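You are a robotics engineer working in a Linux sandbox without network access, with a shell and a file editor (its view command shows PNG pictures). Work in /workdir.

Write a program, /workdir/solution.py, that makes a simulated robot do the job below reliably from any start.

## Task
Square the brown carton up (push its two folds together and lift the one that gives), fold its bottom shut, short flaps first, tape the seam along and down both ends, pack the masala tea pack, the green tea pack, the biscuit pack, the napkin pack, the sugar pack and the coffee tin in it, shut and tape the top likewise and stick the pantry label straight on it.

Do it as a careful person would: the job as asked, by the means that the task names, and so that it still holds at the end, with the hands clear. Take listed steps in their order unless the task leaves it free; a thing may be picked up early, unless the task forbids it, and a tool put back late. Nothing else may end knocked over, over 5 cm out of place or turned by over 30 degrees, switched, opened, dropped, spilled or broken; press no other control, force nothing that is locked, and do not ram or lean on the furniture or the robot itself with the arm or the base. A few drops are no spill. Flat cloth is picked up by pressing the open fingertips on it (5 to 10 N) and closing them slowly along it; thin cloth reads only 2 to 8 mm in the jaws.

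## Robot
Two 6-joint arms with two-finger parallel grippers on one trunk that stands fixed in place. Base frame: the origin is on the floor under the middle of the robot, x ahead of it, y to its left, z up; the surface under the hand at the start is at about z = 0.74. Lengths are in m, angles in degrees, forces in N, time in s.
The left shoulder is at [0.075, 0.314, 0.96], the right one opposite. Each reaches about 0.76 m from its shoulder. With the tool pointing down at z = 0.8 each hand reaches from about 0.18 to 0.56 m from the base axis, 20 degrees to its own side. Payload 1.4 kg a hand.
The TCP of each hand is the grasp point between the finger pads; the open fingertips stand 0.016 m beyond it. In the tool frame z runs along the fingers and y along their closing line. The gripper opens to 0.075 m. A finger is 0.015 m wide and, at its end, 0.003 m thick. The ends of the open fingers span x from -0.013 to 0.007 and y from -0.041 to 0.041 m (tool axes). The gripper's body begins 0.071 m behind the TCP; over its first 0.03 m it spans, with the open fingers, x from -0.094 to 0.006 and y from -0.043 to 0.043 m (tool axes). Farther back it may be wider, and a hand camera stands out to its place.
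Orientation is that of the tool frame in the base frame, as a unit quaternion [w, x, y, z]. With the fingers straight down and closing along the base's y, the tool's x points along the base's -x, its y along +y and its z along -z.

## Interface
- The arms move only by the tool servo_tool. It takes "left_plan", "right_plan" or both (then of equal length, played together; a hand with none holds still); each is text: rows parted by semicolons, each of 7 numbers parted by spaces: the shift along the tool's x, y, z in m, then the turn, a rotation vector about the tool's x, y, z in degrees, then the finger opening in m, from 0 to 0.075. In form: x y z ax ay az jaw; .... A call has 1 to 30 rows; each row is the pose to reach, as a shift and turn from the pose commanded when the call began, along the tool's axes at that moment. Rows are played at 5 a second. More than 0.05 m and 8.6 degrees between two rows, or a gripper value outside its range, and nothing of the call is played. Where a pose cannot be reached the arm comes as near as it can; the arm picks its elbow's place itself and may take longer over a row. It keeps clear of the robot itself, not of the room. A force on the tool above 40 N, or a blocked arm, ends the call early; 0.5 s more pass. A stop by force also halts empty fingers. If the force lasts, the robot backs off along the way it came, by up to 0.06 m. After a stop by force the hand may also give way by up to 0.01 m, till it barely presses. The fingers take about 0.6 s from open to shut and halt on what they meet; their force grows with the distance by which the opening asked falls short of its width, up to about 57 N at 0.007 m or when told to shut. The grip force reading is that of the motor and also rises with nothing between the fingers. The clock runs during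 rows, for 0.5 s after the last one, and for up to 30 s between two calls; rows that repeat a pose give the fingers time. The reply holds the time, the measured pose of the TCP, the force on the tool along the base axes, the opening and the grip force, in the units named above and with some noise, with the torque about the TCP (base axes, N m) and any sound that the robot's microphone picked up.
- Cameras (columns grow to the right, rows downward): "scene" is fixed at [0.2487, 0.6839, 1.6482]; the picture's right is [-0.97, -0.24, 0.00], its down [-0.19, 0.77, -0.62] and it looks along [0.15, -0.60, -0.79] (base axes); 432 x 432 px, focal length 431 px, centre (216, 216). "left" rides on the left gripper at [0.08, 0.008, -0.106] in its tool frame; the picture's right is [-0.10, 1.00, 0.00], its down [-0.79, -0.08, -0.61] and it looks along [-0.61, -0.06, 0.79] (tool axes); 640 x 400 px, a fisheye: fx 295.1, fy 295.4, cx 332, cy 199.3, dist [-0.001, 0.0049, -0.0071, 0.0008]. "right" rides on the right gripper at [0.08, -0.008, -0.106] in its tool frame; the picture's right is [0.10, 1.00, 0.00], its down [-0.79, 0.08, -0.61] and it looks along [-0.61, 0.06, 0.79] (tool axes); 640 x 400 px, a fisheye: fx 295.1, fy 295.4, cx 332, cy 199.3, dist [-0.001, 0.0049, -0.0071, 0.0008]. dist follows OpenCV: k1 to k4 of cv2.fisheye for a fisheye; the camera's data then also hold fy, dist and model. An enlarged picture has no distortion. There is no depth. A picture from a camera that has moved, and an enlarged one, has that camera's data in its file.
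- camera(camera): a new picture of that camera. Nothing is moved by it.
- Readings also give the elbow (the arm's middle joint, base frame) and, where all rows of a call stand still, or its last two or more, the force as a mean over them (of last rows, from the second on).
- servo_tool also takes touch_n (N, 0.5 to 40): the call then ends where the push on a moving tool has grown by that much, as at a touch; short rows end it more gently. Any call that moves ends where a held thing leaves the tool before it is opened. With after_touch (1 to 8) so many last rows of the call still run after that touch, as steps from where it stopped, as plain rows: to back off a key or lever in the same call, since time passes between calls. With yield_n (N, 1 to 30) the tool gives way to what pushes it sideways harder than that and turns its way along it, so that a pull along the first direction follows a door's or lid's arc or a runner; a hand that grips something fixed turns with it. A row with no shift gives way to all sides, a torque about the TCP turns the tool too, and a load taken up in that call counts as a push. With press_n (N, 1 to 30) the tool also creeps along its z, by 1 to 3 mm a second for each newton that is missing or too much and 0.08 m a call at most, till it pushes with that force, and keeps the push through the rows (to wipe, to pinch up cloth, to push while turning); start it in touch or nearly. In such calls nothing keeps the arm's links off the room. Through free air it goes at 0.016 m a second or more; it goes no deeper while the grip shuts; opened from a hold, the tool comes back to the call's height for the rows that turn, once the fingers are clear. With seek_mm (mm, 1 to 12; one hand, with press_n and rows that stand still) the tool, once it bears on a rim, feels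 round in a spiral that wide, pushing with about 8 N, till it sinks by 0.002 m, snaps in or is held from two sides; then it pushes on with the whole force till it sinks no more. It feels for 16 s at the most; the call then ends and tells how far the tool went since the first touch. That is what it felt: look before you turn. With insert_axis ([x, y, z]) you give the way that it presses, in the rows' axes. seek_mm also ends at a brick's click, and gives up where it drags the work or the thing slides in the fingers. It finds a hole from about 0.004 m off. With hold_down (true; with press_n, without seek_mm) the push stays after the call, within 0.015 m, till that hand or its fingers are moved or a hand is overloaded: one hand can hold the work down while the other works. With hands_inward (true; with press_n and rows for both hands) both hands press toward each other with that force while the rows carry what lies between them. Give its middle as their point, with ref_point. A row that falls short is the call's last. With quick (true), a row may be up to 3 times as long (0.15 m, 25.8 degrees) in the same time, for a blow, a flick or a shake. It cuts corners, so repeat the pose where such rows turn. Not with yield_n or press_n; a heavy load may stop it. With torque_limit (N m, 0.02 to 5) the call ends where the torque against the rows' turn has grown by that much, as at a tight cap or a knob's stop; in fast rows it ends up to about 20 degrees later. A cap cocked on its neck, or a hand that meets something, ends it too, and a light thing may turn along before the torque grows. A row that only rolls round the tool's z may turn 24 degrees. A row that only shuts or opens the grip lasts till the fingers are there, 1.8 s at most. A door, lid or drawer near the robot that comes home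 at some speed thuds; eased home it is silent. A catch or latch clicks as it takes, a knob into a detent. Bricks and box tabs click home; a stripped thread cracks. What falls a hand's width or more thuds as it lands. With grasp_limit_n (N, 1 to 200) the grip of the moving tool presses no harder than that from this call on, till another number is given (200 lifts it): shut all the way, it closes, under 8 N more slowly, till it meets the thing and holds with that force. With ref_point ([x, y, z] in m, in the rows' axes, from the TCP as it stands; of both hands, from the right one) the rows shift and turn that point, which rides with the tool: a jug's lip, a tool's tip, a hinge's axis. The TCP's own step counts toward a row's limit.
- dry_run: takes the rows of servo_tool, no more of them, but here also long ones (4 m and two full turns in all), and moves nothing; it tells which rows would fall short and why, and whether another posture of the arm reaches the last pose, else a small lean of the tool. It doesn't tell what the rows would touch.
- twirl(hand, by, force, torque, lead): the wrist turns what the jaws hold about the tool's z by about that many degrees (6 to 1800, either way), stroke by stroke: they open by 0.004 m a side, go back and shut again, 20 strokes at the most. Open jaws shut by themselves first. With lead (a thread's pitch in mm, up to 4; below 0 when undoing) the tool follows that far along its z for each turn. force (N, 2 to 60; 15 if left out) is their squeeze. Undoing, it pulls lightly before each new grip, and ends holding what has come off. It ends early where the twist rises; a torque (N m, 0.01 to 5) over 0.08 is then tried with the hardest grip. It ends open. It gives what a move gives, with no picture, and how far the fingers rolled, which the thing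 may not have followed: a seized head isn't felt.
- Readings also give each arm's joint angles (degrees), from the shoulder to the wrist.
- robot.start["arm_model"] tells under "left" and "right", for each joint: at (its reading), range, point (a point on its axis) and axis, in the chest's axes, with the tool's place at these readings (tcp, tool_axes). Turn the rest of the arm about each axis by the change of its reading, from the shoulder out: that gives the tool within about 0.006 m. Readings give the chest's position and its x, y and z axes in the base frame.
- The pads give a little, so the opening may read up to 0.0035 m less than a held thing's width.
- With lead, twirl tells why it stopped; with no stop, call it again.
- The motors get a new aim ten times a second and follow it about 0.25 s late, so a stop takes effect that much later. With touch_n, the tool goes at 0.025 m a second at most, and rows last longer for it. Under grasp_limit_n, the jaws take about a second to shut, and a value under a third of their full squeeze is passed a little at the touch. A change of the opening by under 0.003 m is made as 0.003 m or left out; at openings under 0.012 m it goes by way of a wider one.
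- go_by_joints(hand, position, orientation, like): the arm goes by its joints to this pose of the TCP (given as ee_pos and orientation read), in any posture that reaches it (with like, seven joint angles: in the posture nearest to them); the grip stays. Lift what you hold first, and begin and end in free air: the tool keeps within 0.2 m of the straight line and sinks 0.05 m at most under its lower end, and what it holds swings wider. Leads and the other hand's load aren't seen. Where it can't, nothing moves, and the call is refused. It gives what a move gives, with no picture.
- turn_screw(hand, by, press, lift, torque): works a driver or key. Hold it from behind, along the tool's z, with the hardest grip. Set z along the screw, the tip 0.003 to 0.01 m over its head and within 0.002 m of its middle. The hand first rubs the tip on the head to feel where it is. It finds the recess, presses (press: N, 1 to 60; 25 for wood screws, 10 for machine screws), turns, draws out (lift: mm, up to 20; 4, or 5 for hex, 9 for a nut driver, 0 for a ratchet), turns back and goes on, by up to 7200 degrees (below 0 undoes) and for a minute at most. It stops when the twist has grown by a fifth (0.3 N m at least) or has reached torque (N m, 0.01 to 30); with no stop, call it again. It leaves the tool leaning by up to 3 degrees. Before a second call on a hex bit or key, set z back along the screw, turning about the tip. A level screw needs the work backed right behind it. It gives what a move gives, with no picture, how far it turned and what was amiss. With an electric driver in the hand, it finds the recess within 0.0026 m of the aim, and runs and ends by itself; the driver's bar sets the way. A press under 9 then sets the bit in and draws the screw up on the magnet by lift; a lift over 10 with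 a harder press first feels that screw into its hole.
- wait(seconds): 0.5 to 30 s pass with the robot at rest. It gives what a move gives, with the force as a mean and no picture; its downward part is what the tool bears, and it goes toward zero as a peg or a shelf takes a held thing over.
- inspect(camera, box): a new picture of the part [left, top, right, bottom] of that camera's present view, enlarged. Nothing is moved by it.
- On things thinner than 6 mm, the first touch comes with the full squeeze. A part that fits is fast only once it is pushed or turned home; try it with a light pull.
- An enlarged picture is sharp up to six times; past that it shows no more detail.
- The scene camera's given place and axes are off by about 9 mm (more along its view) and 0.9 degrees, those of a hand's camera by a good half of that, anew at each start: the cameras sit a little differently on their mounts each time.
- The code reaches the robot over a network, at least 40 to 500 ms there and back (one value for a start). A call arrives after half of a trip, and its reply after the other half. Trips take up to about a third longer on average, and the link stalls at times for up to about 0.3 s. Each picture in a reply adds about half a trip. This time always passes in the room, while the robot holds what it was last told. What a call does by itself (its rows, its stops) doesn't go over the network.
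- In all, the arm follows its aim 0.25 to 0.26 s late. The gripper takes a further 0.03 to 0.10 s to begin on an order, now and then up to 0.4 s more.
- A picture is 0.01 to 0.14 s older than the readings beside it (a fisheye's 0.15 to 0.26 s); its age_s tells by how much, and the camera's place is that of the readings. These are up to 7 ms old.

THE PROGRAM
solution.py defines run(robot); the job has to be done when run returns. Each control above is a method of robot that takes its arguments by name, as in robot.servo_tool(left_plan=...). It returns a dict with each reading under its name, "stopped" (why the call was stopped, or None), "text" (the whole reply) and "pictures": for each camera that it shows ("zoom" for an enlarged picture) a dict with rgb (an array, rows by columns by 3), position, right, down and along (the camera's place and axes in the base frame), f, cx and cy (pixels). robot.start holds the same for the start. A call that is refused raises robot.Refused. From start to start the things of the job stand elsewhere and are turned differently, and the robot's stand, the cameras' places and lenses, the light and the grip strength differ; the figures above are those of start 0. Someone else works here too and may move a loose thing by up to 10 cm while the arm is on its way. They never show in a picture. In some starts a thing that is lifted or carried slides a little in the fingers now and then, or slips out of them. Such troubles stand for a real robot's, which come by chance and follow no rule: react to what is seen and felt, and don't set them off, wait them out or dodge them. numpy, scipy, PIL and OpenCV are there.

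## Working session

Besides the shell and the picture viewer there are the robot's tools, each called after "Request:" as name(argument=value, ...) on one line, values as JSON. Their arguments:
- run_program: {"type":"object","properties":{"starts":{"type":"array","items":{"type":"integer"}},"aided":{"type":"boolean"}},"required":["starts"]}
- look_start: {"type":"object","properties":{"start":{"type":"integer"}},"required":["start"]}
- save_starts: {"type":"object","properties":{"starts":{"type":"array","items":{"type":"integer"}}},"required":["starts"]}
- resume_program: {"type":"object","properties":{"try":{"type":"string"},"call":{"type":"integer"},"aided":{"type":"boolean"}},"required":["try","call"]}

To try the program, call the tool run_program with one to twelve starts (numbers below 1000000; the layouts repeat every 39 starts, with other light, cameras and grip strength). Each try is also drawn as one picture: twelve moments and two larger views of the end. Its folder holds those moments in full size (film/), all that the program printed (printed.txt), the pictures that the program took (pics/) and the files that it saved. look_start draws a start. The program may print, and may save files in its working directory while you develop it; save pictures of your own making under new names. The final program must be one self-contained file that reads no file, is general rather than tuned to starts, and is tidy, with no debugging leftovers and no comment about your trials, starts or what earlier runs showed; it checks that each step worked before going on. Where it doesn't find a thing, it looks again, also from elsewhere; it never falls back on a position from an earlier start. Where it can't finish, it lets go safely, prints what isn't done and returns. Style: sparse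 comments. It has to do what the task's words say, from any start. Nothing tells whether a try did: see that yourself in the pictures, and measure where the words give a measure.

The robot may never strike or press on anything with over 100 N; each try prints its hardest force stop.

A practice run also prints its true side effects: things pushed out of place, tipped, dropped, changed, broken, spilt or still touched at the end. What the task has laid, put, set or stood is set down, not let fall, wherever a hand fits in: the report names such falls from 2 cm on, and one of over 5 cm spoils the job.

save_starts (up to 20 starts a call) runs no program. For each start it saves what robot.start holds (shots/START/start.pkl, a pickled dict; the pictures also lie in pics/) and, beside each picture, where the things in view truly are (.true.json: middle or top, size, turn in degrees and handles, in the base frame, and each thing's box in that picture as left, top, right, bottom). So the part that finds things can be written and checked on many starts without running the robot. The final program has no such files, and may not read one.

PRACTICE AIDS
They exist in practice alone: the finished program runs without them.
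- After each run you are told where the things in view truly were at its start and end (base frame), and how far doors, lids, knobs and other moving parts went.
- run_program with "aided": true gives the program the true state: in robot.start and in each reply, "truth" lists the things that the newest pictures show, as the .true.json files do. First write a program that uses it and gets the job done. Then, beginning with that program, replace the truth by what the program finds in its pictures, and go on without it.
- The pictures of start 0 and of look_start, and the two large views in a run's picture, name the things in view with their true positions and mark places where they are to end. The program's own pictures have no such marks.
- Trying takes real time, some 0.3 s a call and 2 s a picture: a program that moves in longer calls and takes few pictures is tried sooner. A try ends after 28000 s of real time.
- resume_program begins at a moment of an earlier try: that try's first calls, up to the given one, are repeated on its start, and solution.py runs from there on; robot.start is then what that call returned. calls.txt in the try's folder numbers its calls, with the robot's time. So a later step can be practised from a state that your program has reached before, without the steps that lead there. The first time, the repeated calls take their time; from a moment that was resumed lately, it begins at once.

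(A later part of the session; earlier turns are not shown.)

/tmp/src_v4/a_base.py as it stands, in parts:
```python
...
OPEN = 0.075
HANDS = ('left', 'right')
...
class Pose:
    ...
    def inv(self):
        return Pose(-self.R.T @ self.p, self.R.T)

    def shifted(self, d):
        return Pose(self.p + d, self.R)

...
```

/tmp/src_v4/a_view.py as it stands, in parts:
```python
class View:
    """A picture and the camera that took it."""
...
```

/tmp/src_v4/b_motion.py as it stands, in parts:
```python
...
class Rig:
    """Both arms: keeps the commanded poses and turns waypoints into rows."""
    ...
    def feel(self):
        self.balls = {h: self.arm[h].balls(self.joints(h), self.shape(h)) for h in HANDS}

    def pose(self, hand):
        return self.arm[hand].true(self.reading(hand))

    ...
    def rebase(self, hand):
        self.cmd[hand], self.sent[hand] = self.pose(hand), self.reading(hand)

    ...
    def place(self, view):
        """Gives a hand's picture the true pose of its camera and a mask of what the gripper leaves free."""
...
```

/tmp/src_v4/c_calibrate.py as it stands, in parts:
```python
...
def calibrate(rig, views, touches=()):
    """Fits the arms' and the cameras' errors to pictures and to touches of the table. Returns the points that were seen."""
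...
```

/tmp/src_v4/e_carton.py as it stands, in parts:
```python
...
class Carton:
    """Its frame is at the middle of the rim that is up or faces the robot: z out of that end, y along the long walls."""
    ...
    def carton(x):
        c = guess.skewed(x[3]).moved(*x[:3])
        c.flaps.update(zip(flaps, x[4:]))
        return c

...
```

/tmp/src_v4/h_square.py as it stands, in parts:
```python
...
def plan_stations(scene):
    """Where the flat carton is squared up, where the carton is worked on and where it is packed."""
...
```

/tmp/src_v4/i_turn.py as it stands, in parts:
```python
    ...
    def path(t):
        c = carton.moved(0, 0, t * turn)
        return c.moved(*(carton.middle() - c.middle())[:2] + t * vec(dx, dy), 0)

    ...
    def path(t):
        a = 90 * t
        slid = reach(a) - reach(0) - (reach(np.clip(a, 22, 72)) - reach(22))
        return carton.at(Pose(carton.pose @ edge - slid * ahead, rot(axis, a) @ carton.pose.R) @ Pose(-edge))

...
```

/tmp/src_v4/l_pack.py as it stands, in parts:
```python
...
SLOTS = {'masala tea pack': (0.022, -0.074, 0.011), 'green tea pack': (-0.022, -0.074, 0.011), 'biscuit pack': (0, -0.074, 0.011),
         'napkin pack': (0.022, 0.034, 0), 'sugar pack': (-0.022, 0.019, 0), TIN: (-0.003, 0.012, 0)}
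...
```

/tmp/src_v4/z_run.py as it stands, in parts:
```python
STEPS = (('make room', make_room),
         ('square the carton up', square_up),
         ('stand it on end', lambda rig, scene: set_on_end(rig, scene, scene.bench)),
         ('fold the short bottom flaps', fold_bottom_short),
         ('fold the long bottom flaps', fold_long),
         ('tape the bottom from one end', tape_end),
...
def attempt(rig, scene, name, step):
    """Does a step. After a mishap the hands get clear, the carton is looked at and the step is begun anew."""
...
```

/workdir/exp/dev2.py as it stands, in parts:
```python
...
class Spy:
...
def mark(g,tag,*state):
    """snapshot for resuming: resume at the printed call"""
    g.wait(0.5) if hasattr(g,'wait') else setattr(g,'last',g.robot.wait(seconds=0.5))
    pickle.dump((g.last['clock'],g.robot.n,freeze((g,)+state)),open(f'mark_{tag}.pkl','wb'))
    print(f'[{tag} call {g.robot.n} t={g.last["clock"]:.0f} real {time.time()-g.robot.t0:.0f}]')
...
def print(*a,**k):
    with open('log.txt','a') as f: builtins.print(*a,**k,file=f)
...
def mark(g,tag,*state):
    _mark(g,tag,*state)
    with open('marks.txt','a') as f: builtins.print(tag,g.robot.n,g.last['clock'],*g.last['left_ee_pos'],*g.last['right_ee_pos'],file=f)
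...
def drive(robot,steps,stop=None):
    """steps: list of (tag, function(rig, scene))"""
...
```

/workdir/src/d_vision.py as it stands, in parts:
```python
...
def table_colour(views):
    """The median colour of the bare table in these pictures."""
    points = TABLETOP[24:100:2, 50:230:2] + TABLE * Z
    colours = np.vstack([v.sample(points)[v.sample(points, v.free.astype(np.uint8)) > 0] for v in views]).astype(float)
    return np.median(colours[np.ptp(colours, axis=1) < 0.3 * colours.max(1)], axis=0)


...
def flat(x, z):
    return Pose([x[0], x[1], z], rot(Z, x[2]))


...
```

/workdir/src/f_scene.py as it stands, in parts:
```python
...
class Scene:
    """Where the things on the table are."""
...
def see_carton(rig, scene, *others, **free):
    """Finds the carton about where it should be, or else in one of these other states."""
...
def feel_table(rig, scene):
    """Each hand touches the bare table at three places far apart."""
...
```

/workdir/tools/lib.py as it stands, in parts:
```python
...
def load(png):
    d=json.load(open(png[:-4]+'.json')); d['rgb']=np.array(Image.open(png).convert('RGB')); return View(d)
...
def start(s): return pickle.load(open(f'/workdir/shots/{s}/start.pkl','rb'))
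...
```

```bash
cd /workdir; cat mk.sh; cat exp/full.py; cat exp/dev.py; grep -n "def drive" -A50 exp/dev2.py; grep -n "def plan_stations" -A22 src/*.py; grep -n "def make_room" -A30 src/*.py; grep -n "class Rig" -A32 src/b_motion.py
```

```text
#!/bin/bash
# mk.sh exp/X.py [stop tag]
cd /workdir; cat src/*.py exp/dev.py exp/dev2.py "$1" > solution.py; [ -n "$2" ] && echo "STOP='$2'" >> solution.py; python3 -m py_compile solution.py
TAGS='room square stands bshort flaps strip1 half strip2 side upright packed tshort top strip3 half2 strip4 gun label end'.split()
STAGES=[(t,(lambda g,S,n=n,f=f: attempt(g,S,n,globals().get(f.__name__,f)))) for t,(n,f) in zip(TAGS,STEPS)]
STOP=None
def run(robot):
    drive(robot,STAGES,stop=STOP)


# ---- dev
import pickle,os,glob
_Rig=Rig
def truth(r):
    t = r.get('truth') or []
    if isinstance(t, dict): t = t.get('things', t)
    return {x['name']: x for x in t}
def gun_truth(T):
    t=T['red tape gun']; R=rot(Z,t['yaw'])
    return Pose(np.array(t['centre'])+R@vec(0.037,0.0095,0),R)
def gun_full(g,T):
    t=T['red tape gun']; c,h=np.array(t['centre']),np.array(t['handles'][0])
    gy=g.pose('right').R[:,1]
    d=c-h
    gy=gy*np.sign(gy@d) if abs(gy@d)>0.006 else gy
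    e=unit(d); n=unit(gy-e*(e@gy)); a=math.atan2(0.0175,0.093)
    gx=e*math.cos(a)-n*math.sin(a); gy=e*math.sin(a)+n*math.cos(a)
    R=np.column_stack([gx,gy,np.cross(gx,gy)])
    return Pose(c+R@vec(0.037,0.0095,0),R)
def start_no(): return int(os.getcwd().split('start')[-1])
def theta(T):
    for n in ('left','right'):
        if f'brown carton {n} wall' in T: return T[f'brown carton {n} wall']['now']
    return 180-T['brown carton back wall']['now']
def wall_frames(th):
    t=0.00175; c,s=math.cos(math.radians(th)),math.sin(math.radians(th))
    e=vec(0,-c,s); n=vec(0,s,c); a=vec(0,-0.125,t); b=vec(0,0.125,t)
    return dict(front=(vec(0,0,0),Z,None), right=(a+0.085*e-t*n,n,a), left=(b+0.085*e+t*n,-n,b+0.17*e), back=(vec(0,0,t)+0.17*e+t*Z,-Z,a+0.17*e))
def carton_pose(T):
    """(pose of the front wall's centre, theta) from whatever parts are seen"""
    def fit(th):
        W=wall_frames(th); A,B=[],[]
        for n,t in T.items():
            w=n.split()[2:]
            if not n.startswith('brown carton') or w==['inside']: continue
            if not w: A.append(0*Z); B.append(t['centre']); continue
            c,nn,pv=W[w[0]]
            if w[1]=='wall': A+=[c,pv]; B+=[t['centre'],t['pivot']]; continue
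            d=X if w[1]=='top' else -X; a=math.radians(t['now']); p=c+0.0505*d
            A+=[p,p+0.0425*(math.cos(a)*d+math.sin(a)*nn)]; B+=[t['pivot'],t['centre']]
        A,B=np.array(A),np.array(B); R=Rotation.align_vectors(B-B.mean(0),A-A.mean(0))[0].as_matrix()
        P=Pose(B.mean(0)-R@A.mean(0),R); return P,np.abs(P@A-B).max()
    try: th=theta(T)
    except KeyError: th=min(np.arange(60,110,1.0),key=lambda a:fit(a)[1])
    return fit(th)[0],th
def carton_mid(T):
    P,th=carton_pose(T); W=wall_frames(th); return Pose(P@((W['left'][0]+W['right'][0])/2),P.R),th
def flaps(T):
    return ' '.join(''.join(w[0] for w in n.split()[2:4])+f"={t['now']:.0f}" for n,t in sorted(T.items()) if n.endswith('flap') and abs(t['now'])>1.5)
def cstate(T):
    try: M,th=carton_mid(T)
    except Exception as e: return 'unseen'
    return f"M {np.round(M.p,3).tolist()} rv {np.round(np.degrees(rotvec(M.R))).astype(int).tolist()} th {th:.0f} {flaps(T)}"
122:def drive(robot,steps,stop=None):
123-    """steps: list of (tag, function(rig, scene))"""
124-    tag='stock'
125-    try:
126-        if robot.start.get('clock'): tag,(g,S)=resumed(robot)
127-        else:
128-            g=Rig(Spy(robot)); S=take_stock(g); scene_errors(S,g.robot.T); mark(g,'stock',S)
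129-        tags=['stock']+[t for t,_ in steps]
130-        for tag,f in steps[tags.index(tag):]:
131-            f(g,S); mark(g,tag,S)
132-            if tag==stop: break
133-        builtins.print('ok',tag)
134-    except Exception as e:
135-        print([(f.name,f.line[:60]) for f in traceback.extract_tb(e.__traceback__)[-3:]],repr(e)); builtins.print('FAILED',tag,repr(e)[:150])
136-def good_in(g,S,n):
137-    t=g.robot.now.get(n)
138-    if not t: return 'unseen'
139-    try: M=carton_mid(g.robot.T)[0]; p=S.carton.pose.R.T@(np.array(t['centre'])-M.p)
140-    except Exception: return 'nocarton'
141-    return f"in{np.round(1000*p[:2]).astype(int).tolist()} h{1000*(t['centre'][2]-GOODS[n][1][2]/2-TABLE-FLOOR):.0f} yaw{wrap(t['yaw']+90-S.carton.yaw(),180):.0f} tilt{t.get('tilt','')}"
142-traced('stow',lambda r,g,S,n,grip: f"{n[:3]} {r} "+' | '.join(f'{m[:3]} {good_in(g,S,m)}' for m in list(SLOTS)[:list(SLOTS).index(n)+1]))
143-def ls(g,tag,pic=None):
144-    t=g.robot.now.get('pantry label')
145-    print(' ',tag,t and (t['centre'],t['yaw'],t['tilt'],t['size'],t['foot_top_z'],'inhand',np.round(1000*(g.pose('right').inv()@t['centre'])).astype(int).tolist()),*[f"{h[0]} F{np.round(g.force(h)).astype(int).tolist()} w{g.width(h)}" for h in HANDS],[v for k,v in g.last.items() if 'sound' in k or 'heard' in k],(g.ended or '')[:60])
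146-    if pic is not None:
147-        v=View(g.robot.start['pictures']['scene']) if 'scene' in g.robot.start.get('pictures',{}) else View(g.robot.camera(camera='scene')['pictures']['scene'])
148-        c=v.project(pic[None])[0]; r=42; g.robot.inspect(camera='scene',box=[int(c[0]-r),int(c[1]-r),int(c[0]+r),int(c[1]+r)])
149-def snap(g,hand='left',r=70):
150-    g.look(hand); v=View(g.robot.camera(camera='scene')['pictures']['scene']); c=v.project((g.pose(hand).p+.08*Z)[None])[0]
151-    g.robot.inspect(camera='scene',box=[int(c[0]-r),int(c[1]-r),int(c[0]+r),int(c[1]+r)])
152-def _safe(f):
153-    def w(*a,**k):
154-        try: return f(*a,**k)
155-        except (KeyError,IndexError,ValueError,TypeError): return 'n/a'
156-    return w
157-for _n in ('scene_errors','grip_truth','good_in','ls','gs','rp'): globals()[_n]=_safe(globals()[_n])
158-def gun_state(P): return 'ABCD'[int(np.argmax([R[2]@P.R[2] for R in GUN_RESTS]))]
159-def _gt(g):
160-    t=g.robot.now.get('red tape gun') or g.robot.T['red tape gun']; return f"truth {t['centre']} yaw {t['yaw']} tilt {t.get('tilt')} handle {t['handles'][0]}"
161-traced('search_gun',lambda r,g,S: f"{gun_state(S.gun)} mid {np.round(S.gun@vec(-.037,-.0095,0),3).tolist()} {yaw_of(S.gun):.0f} q{GUNQ[-1]:.2f} {_gt(g)}")
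162-traced('plan_recovery',lambda r,g,S: 'PULL' if r is None else f"{gun_state(S.gun)} -> {np.round(r[2].p[:2],3).tolist()} {yaw_of(r[2]):.0f} tip {r[3]} grip {r[0].p[0]:.3f} aside {angle(r[0].R,r[1].R):.0f}")
163-GUNQ=[]
164-_find_gun=find_gun
165-def find_gun(*a,**k):
166-    r=_find_gun(*a,**k); GUNQ.append(r[1]); return r
src/h_square.py:12:def plan_stations(scene):
src/h_square.py-13-    """Where the flat carton is squared up, where the carton is worked on and where it is packed."""
src/h_square.py-14-    solid = scene.boxes('carton', *GOODS)
src/h_square.py-15-    edge = np.array([(x, y, 0.01, 0) for x in np.linspace(-0.135, 0.135, 10) for y in np.linspace(-0.297, 0.127, 15)])
src/h_square.py-16-    poke = np.c_[poke_at(-0.318, 0) @ hand_shape(OPEN)[:, :3], hand_shape(OPEN)[:, 3]]
src/h_square.py-17-
src/h_square.py-18-    def room(pose, balls):
src/h_square.py-19-        return gap(np.c_[pose @ balls[:, :3], balls[:, 3]], solid)
src/h_square.py-20-
src/h_square.py-21-    least = min(room(scene.sheet, edge) - 0.002, 0.008)
src/h_square.py-22-    options = [flat((x, y, yaw), TABLE) for x in np.arange(0.34, 0.43, 0.01) for y in np.arange(-0.06, 0.07, 0.01) for yaw in (0, -8, 8)]
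src/h_square.py-23-    options.sort(key=lambda p: abs(p.p[0] - max(0.36, scene.low[0] + 0.07)) + 0.5 * p.p[1] + abs(yaw_of(p)) / 300)
src/h_square.py-24-    for berth, pose in itertools.product((0.028, 0.018, 0.008), options):
src/h_square.py-25-        if room(pose, edge) > 0.012 and room(pose, poke) > berth and all(room(scene.sheet.toward(pose, t), edge) > least for t in (0.1, 0.25, 0.5, 0.75)):
src/h_square.py-26-            x = max(0.35, scene.low[0] + 0.1)
src/h_square.py-27-            return pose, flat((x, -0.03, 0), TABLE), flat((x - 0.02, 0, 0), TABLE)
src/h_square.py-28-    raise Failed('there is no room for the flat carton')
src/h_square.py-29-
src/h_square.py-30-
src/h_square.py-31-def slide_sheet(rig, scene, goal):
src/h_square.py-32-    """Both hands press their fingertips on the flat carton and slide it."""
src/h_square.py-33-    for _ in range(4):
src/h_square.py-34-        start = see_sheet(rig, scene)
src/h_square.py:132:def make_room(rig, scene):
src/h_square.py-133-    """Clears the middle of the table and brings the flat carton there."""
src/h_square.py-134-    undisturbed(rig, scene)
src/h_square.py-135-    scene.square, scene.bench, scene.stowage = plan_stations(scene)
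src/h_square.py-136-    square = scene.square
src/h_square.py-137-    zones = [box_of(square, block((-0.145, -0.36, 0), (0.145, 0.14, 0))), box_of(square, block((-0.05, 0, 0), (0.07, 0.183, 0))),
src/h_square.py-138-             box_of(scene.bench, block((-0.07, -0.155, 0), (0.21, 0.155, 0))), (scene.stowage, vec(0.1, 0.175, 0))]
src/h_square.py-139-    zones += [(scene.bench @ flat((0, 0, yaw), 0), vec(0.07, 0.16, 0)) for yaw in (0, 45, 90, 135)]
src/h_square.py-140-    later = [(scene.stowage.shifted(0.093 * Z), vec(0.09, 0.13, 0.093))]
src/h_square.py-141-    sweep = [box_of(scene.sheet.toward(square, t), SHEET[0] * (1.06, 1.03, 1) + 0.004 * Y) for t in (0.1, 0.4, 0.7, 1)]
src/h_square.py-142-    clear(rig, scene, zones + sweep, later, urgent=sweep)
src/h_square.py-143-    slide_sheet(rig, scene, square)
src/h_square.py-144-    for _ in range(3):
src/h_square.py-145-        clear(rig, scene, zones, later)
src/h_square.py-146-        if undisturbed(rig, scene):
src/h_square.py-147-            break
13:class Rig:
14-    """Both arms: keeps the commanded poses and turns waypoints into rows."""
15-
16-    def __init__(self, robot):
17-        self.robot = robot
18-        self.last, self.ended = robot.start, None
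19-        chest = np.array(robot.start['chest position'])
20-        self.arm = {h: Arm(robot.start['arm_model'][h], chest) for h in HANDS}
21-        self.given = {h: self.reading(h).inv() @ View(robot.start['pictures'][h]).pose for h in HANDS}
22-        self.mount = dict(self.given)
23-        self.sent = {h: self.reading(h) for h in HANDS}
24-        self.cmd = {h: self.pose(h) for h in HANDS}
25-        self.jaw = {h: min(OPEN, self.width(h)) for h in HANDS}
26-        self.load, self.weight, self.heard = dict.fromkeys(HANDS), dict.fromkeys(HANDS), ''
27-        self.misses = {h: [] for h in HANDS}
28-        self.feel()
29-
30-    def feel(self):
31-        self.balls = {h: self.arm[h].balls(self.joints(h), self.shape(h)) for h in HANDS}
32-
33-    def pose(self, hand):
34-        return self.arm[hand].true(self.reading(hand))
35-
36-    def reading(self, hand):
37-        w, x, y, z = self.last[hand + '_orientation']
38-        return Pose(self.last[hand + '_ee_pos'], Rotation.from_quat([x, y, z, w]).as_matrix())
39-
40-    def joints(self, hand):
41-        return self.arm[hand].solve(self.pose(hand))[0]
42-
43-    def width(self, hand):
44-        return self.last[hand + '_gripper_width']
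45-
```

```bash
cd /workdir; sed -n 1,121p exp/dev2.py | cut -c1-260; grep -n "def rebase" -A10 src/b_motion.py; grep -n "^def calibrate" -A14 src/c_calibrate.py; grep -n "^class Carton" -A40 src/e_carton.py
```

```text
# ---- dev layer 2: logging robot, state snapshots
import time
def freeze(v):
    if isinstance(v,dict): return {k:freeze(x) for k,x in v.items()}
    if isinstance(v,(list,tuple)): return type(v)(freeze(x) for x in v)
    if type(v).__name__ in globals() and isinstance(globals()[type(v).__name__],type) and hasattr(v,'__dict__'):
        return {'__c':type(v).__name__,**{k:freeze(x) for k,x in v.__dict__.items() if k not in('robot','rig') and not callable(x)}}
    return v
def thaw(v):
        d={k:thaw(x) for k,x in v.items() if k!='__c'}
        if '__c' not in v: return d
        o=object.__new__(globals()[v['__c']]); o.__dict__.update(d); return o
    if isinstance(v,(list,tuple)): return type(v)(thaw(x) for x in v)
    return v
class Spy:
    def __init__(s,robot): s.r=robot; s.start=robot.start; s.T=dict(truth(robot.start)); s.now=dict(s.T); s.n=0; s.t0=time.time()
    def __getattr__(s,k):
        f=getattr(s.r,k)
        if k=='Refused' or not callable(f): return f
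        def call(**a):
            r=f(**a); s.n+=1; s.now=truth(r); s.T.update(s.now); return r
        return call
def mark(g,tag,*state):
    """snapshot for resuming: resume at the printed call"""
    g.wait(0.5) if hasattr(g,'wait') else setattr(g,'last',g.robot.wait(seconds=0.5))
    pickle.dump((g.last['clock'],g.robot.n,freeze((g,)+state)),open(f'mark_{tag}.pkl','wb'))
    print(f'[{tag} call {g.robot.n} t={g.last["clock"]:.0f} real {time.time()-g.robot.t0:.0f}]')
def restore(robot,run,tag):
    c,n,st=pickle.load(open(f'/workdir/runs/{run}/mark_{tag}.pkl','rb')); st=thaw(st); g=st[0]
    g.__dict__.setdefault('weight',dict.fromkeys(HANDS)); g.heard=''; g.__dict__.setdefault('misses',{h:[] for h in HANDS})
    st[1].__dict__.setdefault('creased',[]); st[1].__dict__.setdefault('found',None)
    old={h:g.reading(h) for h in HANDS}; g.robot=Spy(robot); g.robot.n=n; g.last=robot.start
    d=max(np.linalg.norm(g.reading(h).p-old[h].p) for h in HANDS)
    if d>0.002: print('RESUME MISMATCH',d)
    return st
def keepviews(g,tag,views):
    pickle.dump((freeze(views),dict(g.robot.T),g.grey,dict(g.robot.now)),open(f'views_{tag}.pkl','wb'))
def off(P,Q,per=360): return f"{np.round((P.p-Q.p)[:2]*1000).astype(int).tolist()} {wrap(yaw_of(P)-yaw_of(Q),per):.1f}"
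def true_sheet(T):
    P=carton_pose({n:t for n,t in T.items()})[0]; return Pose([*P.p[:2],TABLE],rot(Z,yaw_of(P)))
def scene_errors(S,T):
    t=T['pantry label']; o=['label '+off(S.label,Pose(t['centre'],rot(Z,t['yaw']+90)),180),'gun '+off(S.gun,gun_truth(T))]
    if S.sheet is not None: o.append('sheet '+off(S.sheet,true_sheet(T),180))
    o+=[n[:3]+' '+off(P,Pose(T[n]['centre'],rot(Z,T[n]['yaw'])),180 if 'tin' not in n else .01) for n,P in S.goods.items()]
    print(' | '.join(o))
Rig=_Rig
def rp(g,tag):
    print(' ',tag,*[f"{h[0]} F{np.round(g.force(h)).astype(int).tolist()} w{g.width(h)}" for h in HANDS if np.linalg.norm(g.force(h))>2.5 or g.jaw[h]==0],cstate(g.robot.now),(g.ended or '')[:50])
def true_good(g,n):
    t=g.robot.T[n]; return Pose(t['centre'],rot(Z,t['yaw']))
def traced(name,say):
    f=globals()[name]
    def w(*a,**k):
        r=f(*a,**k); s=hasattr(a[0],'robot') and _safe(say)(r,*a,**k)
        if s: print(f't{a[0].last["clock"]:.0f} c{a[0].robot.n} {name}',s,(a[0].ended or '')[:60])
        return r
    globals()[name]=w
def carton_err(g,C):
    try: M,th=carton_mid(g.robot.now)
    except Exception: return 'unseen'
    y=M.R[:,1]; z=M.R[:,0]*np.sign(M.R[:,0]@C.pose.R[:,2]); y=y*np.sign(y@C.pose.R[:,1]); e=M.R@vec(0,-cosd(th),sind(th)); x=cross(y,z); e*=np.sign(e@x)
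    return f"at {np.round(C.middle(),3).tolist()} yaw {C.yaw():.1f} err {np.round(1000*(C.middle()-M.p)).astype(int).tolist()} {wrap(C.yaw()-math.degrees(math.atan2(-y[0],y[1])),180):.1f} skew {C.skew:.1f}/{math.degrees(math.asin(e@y)):.1f} {[round(v) for v in
LOOKS=[]
_find_carton=find_carton
def find_carton(sight,guess,**k):
    r=_find_carton(sight,guess,**k); LOOKS.append(r[1])
    pickle.dump(freeze((sight.views,sight.grey,guess,k,r,SPY[0].now)),open(f'carton_{SPY[0].n:04d}.pkl','wb')); return r
SPY=[]
_si=Spy.__init__
def _init(s,robot): _si(s,robot); SPY[:]=[s]
Spy.__init__=_init
per=lambda n: .01 if n==TIN else 180
traced('see_good',lambda r,g,S,n,h: f"{n[:3]} {r} err {off(S.goods[n],true_good(g,n),per(n))}")
traced('pick',lambda r,g,S,n,h,way: f"{n[:3]} {h} {way} {r is not None} w {g.width(h)} inhand {np.round(1000*(g.pose(h).inv()@true_good(g,n).p)).astype(int).tolist()} believed {r and np.round(1000*r.inv().p).astype(int).tolist()}")
traced('put',lambda r,g,S,n,h,grip,goal: f"{n[:3]} {r} {np.round(goal.p,3).tolist()} err {off(goal,true_good(g,n),per(n))}")
traced('drag',lambda r,g,S,n,h,R,goal: f"{n[:3]} {h} err {off(goal,true_good(g,n),per(n))}")
traced('see_sheet',lambda r,g,S: f"{np.round(r.p[:2],3).tolist()} {yaw_of(r):.0f} err {off(r,true_sheet(g.robot.now))}")
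traced('see_carton',lambda r,g,S,*a,**k: f"q{max(LOOKS[-1-len(a):]):.2f} "+carton_err(g,r))
def _und(r,g,S): scene_errors(S,g.robot.T); return str(r)
traced('undisturbed',_und)
def grip_truth(g):
    return gun_full(g,g.robot.T).inv()@g.pose('right')
def gs(g,S,tag,grip,file='log.txt'):
    s=''
    if 'red tape gun' in g.robot.now:
        G=gun_full(g,g.robot.now); P=G.inv()@g.pose('right')
        s=f"a{math.degrees(math.atan2(P.R[0,2],-P.R[2,2])):.0f} tcp{np.round(1000*P.p).astype(int).tolist()}"
        try:
            O=Pose(carton_mid(g.robot.T)[0].p+HIGH/2*Z,S.carton.pose.R); s+=f" true{np.round(1000*(O.inv()@(G@ROLLER))).astype(int).tolist()} C{np.round(1000*O.p).astype(int).tolist()}"
        except Exception: pass
    with open(file,'a') as f: builtins.print(' ',tag,s,'F',np.round(g.force('right')).astype(int).tolist(),' '.join(str(v) for k,v in g.last.items() if 'sound' in k or 'heard' in k),(g.ended or '')[:90],file=f)
traced('grasp_gun',lambda r,g,S,grip,*a: f"{r} w {g.width('right')} gun {np.round(S.gun.p,3).tolist()} {yaw_of(S.gun):.0f} err {off(S.gun,gun_truth(g.robot.T))}")
import traceback,builtins
_play=Rig.play
def _logged(g,rows,**k):
    r=_play(g,rows,**k)
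    with open('trace.txt','a') as f: builtins.print(g.robot.n,f"t{g.last['clock']:.0f}",'>'.join([s.name for s in traceback.extract_stack()[-6:-2] if s.name not in('w','<lambda>')][-2:]),*[f"{h[0]}{np.round(1000*g.pose(h).p).astype(int).tolist()}F{np.round(g.f
    if r: print(f'STOP c{g.robot.n}',[f.name for f in traceback.extract_stack()[-5:-2]],r.replace('approached as far as the arm can','')[:170],[g.joints(h).round().astype(int).tolist() for h in rows])
    return r
Rig.play=_logged
def print(*a,**k):
    with open('log.txt','a') as f: builtins.print(*a,**k,file=f)
def resumed(robot):
    s=robot.start; best=None
    for f in sorted(glob.glob(f'/workdir/runs/*_start{start_no()}/marks.txt'),reverse=True):
        for line in open(f):
            tag,call,clock,*p=line.split()
            d=abs(float(clock)-s['clock'])*.002+np.abs(np.array(p,float)-(s['left_ee_pos']+s['right_ee_pos'])).max()
            if best is None or d<best[0]-2e-4: best=(d,f.split('/')[-2],tag)
    print('resume',best); return best[2],restore(robot,*best[1:])
_mark=mark
def mark(g,tag,*state):
    _mark(g,tag,*state)
    with open('marks.txt','a') as f: builtins.print(tag,g.robot.n,g.last['clock'],*g.last['left_ee_pos'],*g.last['right_ee_pos'],file=f)
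_calibrate=calibrate
def calibrate(g,views,touches=()):
    if touches and SPY: pickle.dump(freeze((g,views,touches,g.robot.T)),open('stock.pkl','wb'))
    return _calibrate(g,views,touches)
108:    def rebase(self, hand):
109-        self.cmd[hand], self.sent[hand] = self.pose(hand), self.reading(hand)
110-
111-    def shape(self, hand, jaw=None):
112-        if self.load[hand] is None:
113-            return hand_shape(self.jaw[hand] if jaw is None else jaw)
114-        return np.vstack([hand_shape(round(self.width(hand), 3)), self.load[hand]])
115-
116-    def room(self, hand, q, boxes, shape=None):
117-        """How far the arm at these joint angles stays from the boxes, the robot and the other arm."""
118-        other = HANDS[hand == 'left']
67:def calibrate(rig, views, touches=()):
68-    """Fits the arms' and the cameras' errors to pictures and to touches of the table. Returns the points that were seen."""
69-    camera, point, ray = tracks(views)
70-    tips = {h: fingertips(rig, [v for v in views if v.hand == h and v.jaw > 0.07]) for h in HANDS}
71-    n, m = len(views), point.max() + 1
72-    spread = np.r_[np.radians([1.0, 0.6, 0.7, 2.5, 2, 2]), [0.005] * 3, [0.007] * 3, [0.005] * 3, [0.007] * 3]
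73-    prior = np.r_[spread, spread, np.tile([0.001] * 3 + [0.0025] * 3, n)] ** -2.0
74-    x, places = np.zeros(len(prior)), None
75-
76-    def summed(terms, *index, shape):
77-        total = np.zeros(shape + terms.shape[1:])
78-        np.add.at(total, index, terms)
79-        return total
80-
81-    def sway(hand, tool, place):
9:class Carton:
10-    """Its frame is at the middle of the rim that is up or faces the robot: z out of that end, y along the long walls."""
11-
12-    def __init__(self, pose, skew=0.0, flaps=None, shut=False):
13-        self.pose, self.skew, self.shut = pose, skew, shut
14-        self.flaps = dict.fromkeys(SIDES, 0.0) | (flaps or {})
15-        self.depth = HIGH + (0.002 if shut else FLAP)
16-
17-    def at(self, pose):
18-        return Carton(pose, self.skew, self.flaps, self.shut)
19-
20-    def moved(self, dx, dy, turn):
21-        return self.at(Pose(self.pose.p + (dx, dy, 0), rot(Z, turn) @ self.pose.R))
22-
23-    def skewed(self, skew):
24-        """The carton leaning by this much; a wall that lies on the table stays in place."""
25-        shift = WIDE / 2 * self.pose.R[2, 0] * vec(cosd(skew) - cosd(self.skew), sind(skew) - sind(self.skew), 0)
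26-        return Carton(self.pose @ Pose(shift), skew, self.flaps, self.shut)
27-
28-    def renamed(self):
29-        """The same carton, with its sides named anew after it was turned half round."""
30-        flaps = {side: self.flaps[SIDES[k ^ 1]] for k, side in enumerate(SIDES)}
31-        return Carton(self.pose @ Pose(0 * Z, rot(Z, 180)), self.skew, flaps, self.shut)
32-
33-    def lying(self):
34-        return self.pose.R[2, 2] < 0.5
35-
36-    def middle(self):
37-        return self.pose @ (-HIGH / 2 * Z)
38-
39-    def yaw(self):
40-        return math.degrees(math.atan2(-self.pose.R[0, 1], self.pose.R[1, 1]))
41-
42-    def hinge(self, side):
43-        """The middle of a wall's rim, the outward direction and half the wall's length."""
44-        x, y, z = self.pose.R.T
45-        across = cosd(self.skew) * x + sind(self.skew) * y
46-        s = 1 if side in ('far', 'left') else -1
47-        if side in ('near', 'far'):
48-            return self.pose.p + s * WIDE / 2 * across, s * x, LONG / 2
49-        return self.pose.p + s * LONG / 2 * y, s * cross(z, across), WIDE / 2
```

```bash
cd /workdir; cat > exp/r466.py <<'E'
TAGS='room square stands bshort flaps strip1 half strip2 side upright packed tshort top strip3 half2 strip4 gun label end'.split()
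STAGES=[(t,(lambda g,S,n=n,f=f: attempt(g,S,n,globals().get(f.__name__,f)))) for t,(n,f) in zip(TAGS,STEPS)]
def run(robot):
    import json
    from PIL import Image
    if robot.start['clock']>1520: return drive(robot,STAGES,stop='strip3')
    try:
        class Rb: start=pickle.load(open('/workdir/shots/466/start.pkl','rb'))
        g=Rig(Rb); views=[]
        P=sorted(glob.glob('/workdir/runs/128_start466/pics/*.png'),key=lambda f:int(os.path.basename(f).split('_')[0]))[3:17]
        for f in P:
            d=json.load(open(f[:-4]+'.json')); d['rgb']=np.array(Image.open(f).convert('RGB')); v=View(d); h='left' if 'left' in f else 'right'
            v.hand,v.jaw,v.read=h,OPEN,v.pose@g.given[h].inv(); views.append(g.place(v))
        pts=calibrate(g,views); g.grey={h:table_colour([v for v in views if v.hand==h]) for h in HANDS}; g.lens={v.hand:v for v in views}
        S=Scene(g,views,pts); S.square,S.bench,S.stowage=plan_stations(S); S.sheet=None; S.gun_home=S.gun
        for n in list(SLOTS)[:3]: del S.goods[n]
        S.goods['sugar pack']=flat((.314,.292,0),.757); S.goods['napkin pack']=flat((.577,.256,-121),.753)
        S.carton=Carton(S.stowage.shifted(.103*Z),shut=True); S.carton.shut=True
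        g.robot=Spy(robot); g.robot.n=696; g.last=robot.start
        for h in HANDS:
            g.last=g.robot.go_by_joints(hand=h,position=(np.array(g.last[h+'_ee_pos'])+.02*Z).tolist(),orientation=g.last[h+'_orientation'])
            g.rebase(h)
        g.feel(); see_carton(g,S)
        touches,more=feel_table(g,S); calibrate(g,views+more,touches); see_carton(g,S)
        mark(g,'upright',S)
        for tag,f in STAGES[10:14]: f(g,S); mark(g,tag,S)
        builtins.print('ok')
    except Exception as e:
        builtins.print(traceback.format_exc()[-900:])
E
./mk.sh exp/r466.py; grep -n "def set_on_end" -A40 src/*.py | grep -n "Carton(" ; grep -n "def boxes" -A12 src/e_carton.py
```

```text
51:    def boxes(self, but=None):
52-        boxes, z = [], self.pose.R[:, 2]
53-        for side in SIDES:
54-            middle, out, half = self.hinge(side)
55-            boxes.append((Pose(middle - self.depth / 2 * z, frame(z, x=out)), vec(0.002, half, self.depth / 2)))
56-            up = cosd(self.flaps[side]) * z - sind(self.flaps[side]) * out
57-            if side != but:
58-                boxes.append((Pose(middle + FLAP / 2 * up, frame(up, y=cross(z, out))), vec(0.002, half, FLAP / 2)))
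59-        return boxes
60-
61-    def outline(self):
62-        """The convex parts that make up what is seen of it."""
63-        parts, rim, z = [], [], self.pose.R[:, 2]
```

Request:
resume_program(try="128_start466", call=696, aided=true)

```text
start 466: the program ran to its end; ended at 2794 s after 608 calls; force stops 0; side effects: none; picture: runs/130_start466/film.png
truly, at the start (base frame, m): brown carton middle [0.34, -0.042, 0.742], turned -77.0 degrees; masala tea pack middle [0.426, 0.248, 0.76], turned 149.0 degrees; brown carton inside top [0.297, -0.052, 0.828], turned -77.0 degrees; green tea pack middle [0.309, 0.199, 0.76], turned 138.0 degrees; biscuit pack middle [0.611, -0.076, 0.755], turned -81.0 degrees; napkin pack middle [0.572, 0.25, 0.753], turned -104.0 degrees; sugar pack middle [0.617, -0.283, 0.757], turned 69.0 degrees; coffee tin middle [0.619, 0.072, 0.76], turned -146.0 degrees; pantry label middle [0.76, -0.376, 0.815], turned -80.0 degrees; brown carton front bottom flap middle [0.249, -0.064, 0.742], turned to 0.0 degrees (shut 90.0, open 0.0); brown carton back bottom flap middle [0.289, -0.229, 0.752], turned to 0.0 degrees (shut 90.0, open 0.0); brown carton back wall middle [0.38, -0.207, 0.752], turned to 178.0 degrees (shut 90.0, open 0.0); brown carton left bottom flap middle [0.244, -0.024, 0.749], turned to 0.0 degrees (shut 90.0, open 0.0); brown carton left wall middle [0.331, -0.003, 0.749], turned to 2.0 degrees (shut 90.0, open 0.0); brown carton front top flap middle [0.432, -0.02, 0.742], turned to 0.0 degrees (shut 90.0, open 0.0); brown carton back top flap middle [0.471, -0.185, 0.752], turned to 0.0 degrees (shut 90.0, open 0.0)
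truly, at the end (base frame, m): brown carton middle [0.227, -0.043, 0.792], turned 95.0 degrees; masala tea pack middle [0.381, -0.108, 0.767], turned 94.0 degrees; green tea pack middle [0.261, -0.122, 0.767], turned -84.0 degrees; biscuit pack middle [0.323, -0.113, 0.762], turned 95.0 degrees; napkin pack middle [0.353, 0.002, 0.771], turned -34.0 degrees; sugar pack middle [0.257, 0.004, 0.764], turned -107.0 degrees; pantry label middle [0.76, -0.376, 0.815], turned -80.0 degrees; brown carton right top flap middle [0.306, 0.051, 0.851], turned to 73.7 degrees (shut 90.0, open 0.0); brown carton front top flap middle [0.228, -0.043, 0.886], turned to 0.6 degrees (shut 90.0, open 0.0); brown carton right wall middle [0.302, 0.092, 0.792], turned to 89.3 degrees (shut 90.0, open 0.0); brown carton left top flap middle [0.321, -0.119, 0.849], turned to 76.4 degrees (shut 90.0, open 0.0); brown carton back top flap middle [0.399, -0.026, 0.886], turned to 1.5 degrees (shut 90.0, open 0.0); brown carton right bottom flap middle [0.307, 0.049, 0.745], turned to 89.7 degrees (shut 90.0, open 0.0); brown carton left wall middle [0.325, -0.16, 0.792], turned to 89.3 degrees (shut 90.0, open 0.0); brown carton back wall middle [0.4, -0.026, 0.792], turned to 90.7 degrees (shut 90.0, open 0.0); brown carton front bottom flap middle [0.27, -0.039, 0.742], turned to 90.0 degrees (shut 90.0, open 0.0)
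truly, parts that move: brown carton front bottom flap turns from 90 (shut) to 0 (open) degrees: 0 at the start, -2.1 to 90.4 on the way, 90 at the end; brown carton back bottom flap turns from 90 (shut) to 0 (open) degrees: 0 at the start, -12.5 to 90.4 on the way, 90 at the end; brown carton back wall turns from 90 (shut) to 0 (open) degrees: 178 at the start, 45 to 178 on the way, 90.7 at the end; brown carton left bottom flap turns from 90 (shut) to 0 (open) degrees: 0 at the start, 0 to 150.6 on the way, 89.9 at the end; brown carton left wall turns from 90 (shut) to 0 (open) degrees: 2 at the start, 2 to 135 on the way, 89.3 at the end; brown carton front top flap turns from 90 (shut) to 0 (open) degrees: 0 at the start, -1.5 to 13.8 on the way, 0.6 at the end; brown carton back top flap turns from 90 (shut) to 0 (open) degrees: 0 at the start, -11.4 to 7.3 on the way, 1.5 at the end; brown carton left top flap turns from 90 (shut) to 0 (open) degrees: 0 at the start, 0 to 126.2 on the way, 76.4 at the end
Traceback (most recent call last):
  File "solution.py", line 3152, in run
    for tag,f in STAGES[10:14]: f(g,S); mark(g,tag,S)
                                ~^^^^^
  File "solution.py", line 3128, in <lambda>
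    STAGES=[(t,(lambda g,S,n=n,f=f: attempt(g,S,n,globals().get(f.__name__,f)))) for t,(n,f) in zip(TAGS,STEPS)]
                                    ~~~~~~~^^^^^^^^^^^^^^^^^^^^^^^^^^^^^^^^^^^
  File "solution.py", line 2890, in attempt
    return step(rig, scene)
  File "solution.py", line 2158, in fold_top_short
    trap_right_flap(rig, scene)
    ~~~~~~~~~~~~~~~^^^^^^^^^^^^
  File "solution.py", line 2149, in trap_right_flap
    raise Failed('the right flap does not stay under the long ones')
<run_path>.Failed: the right flap does not stay under the long ones
```

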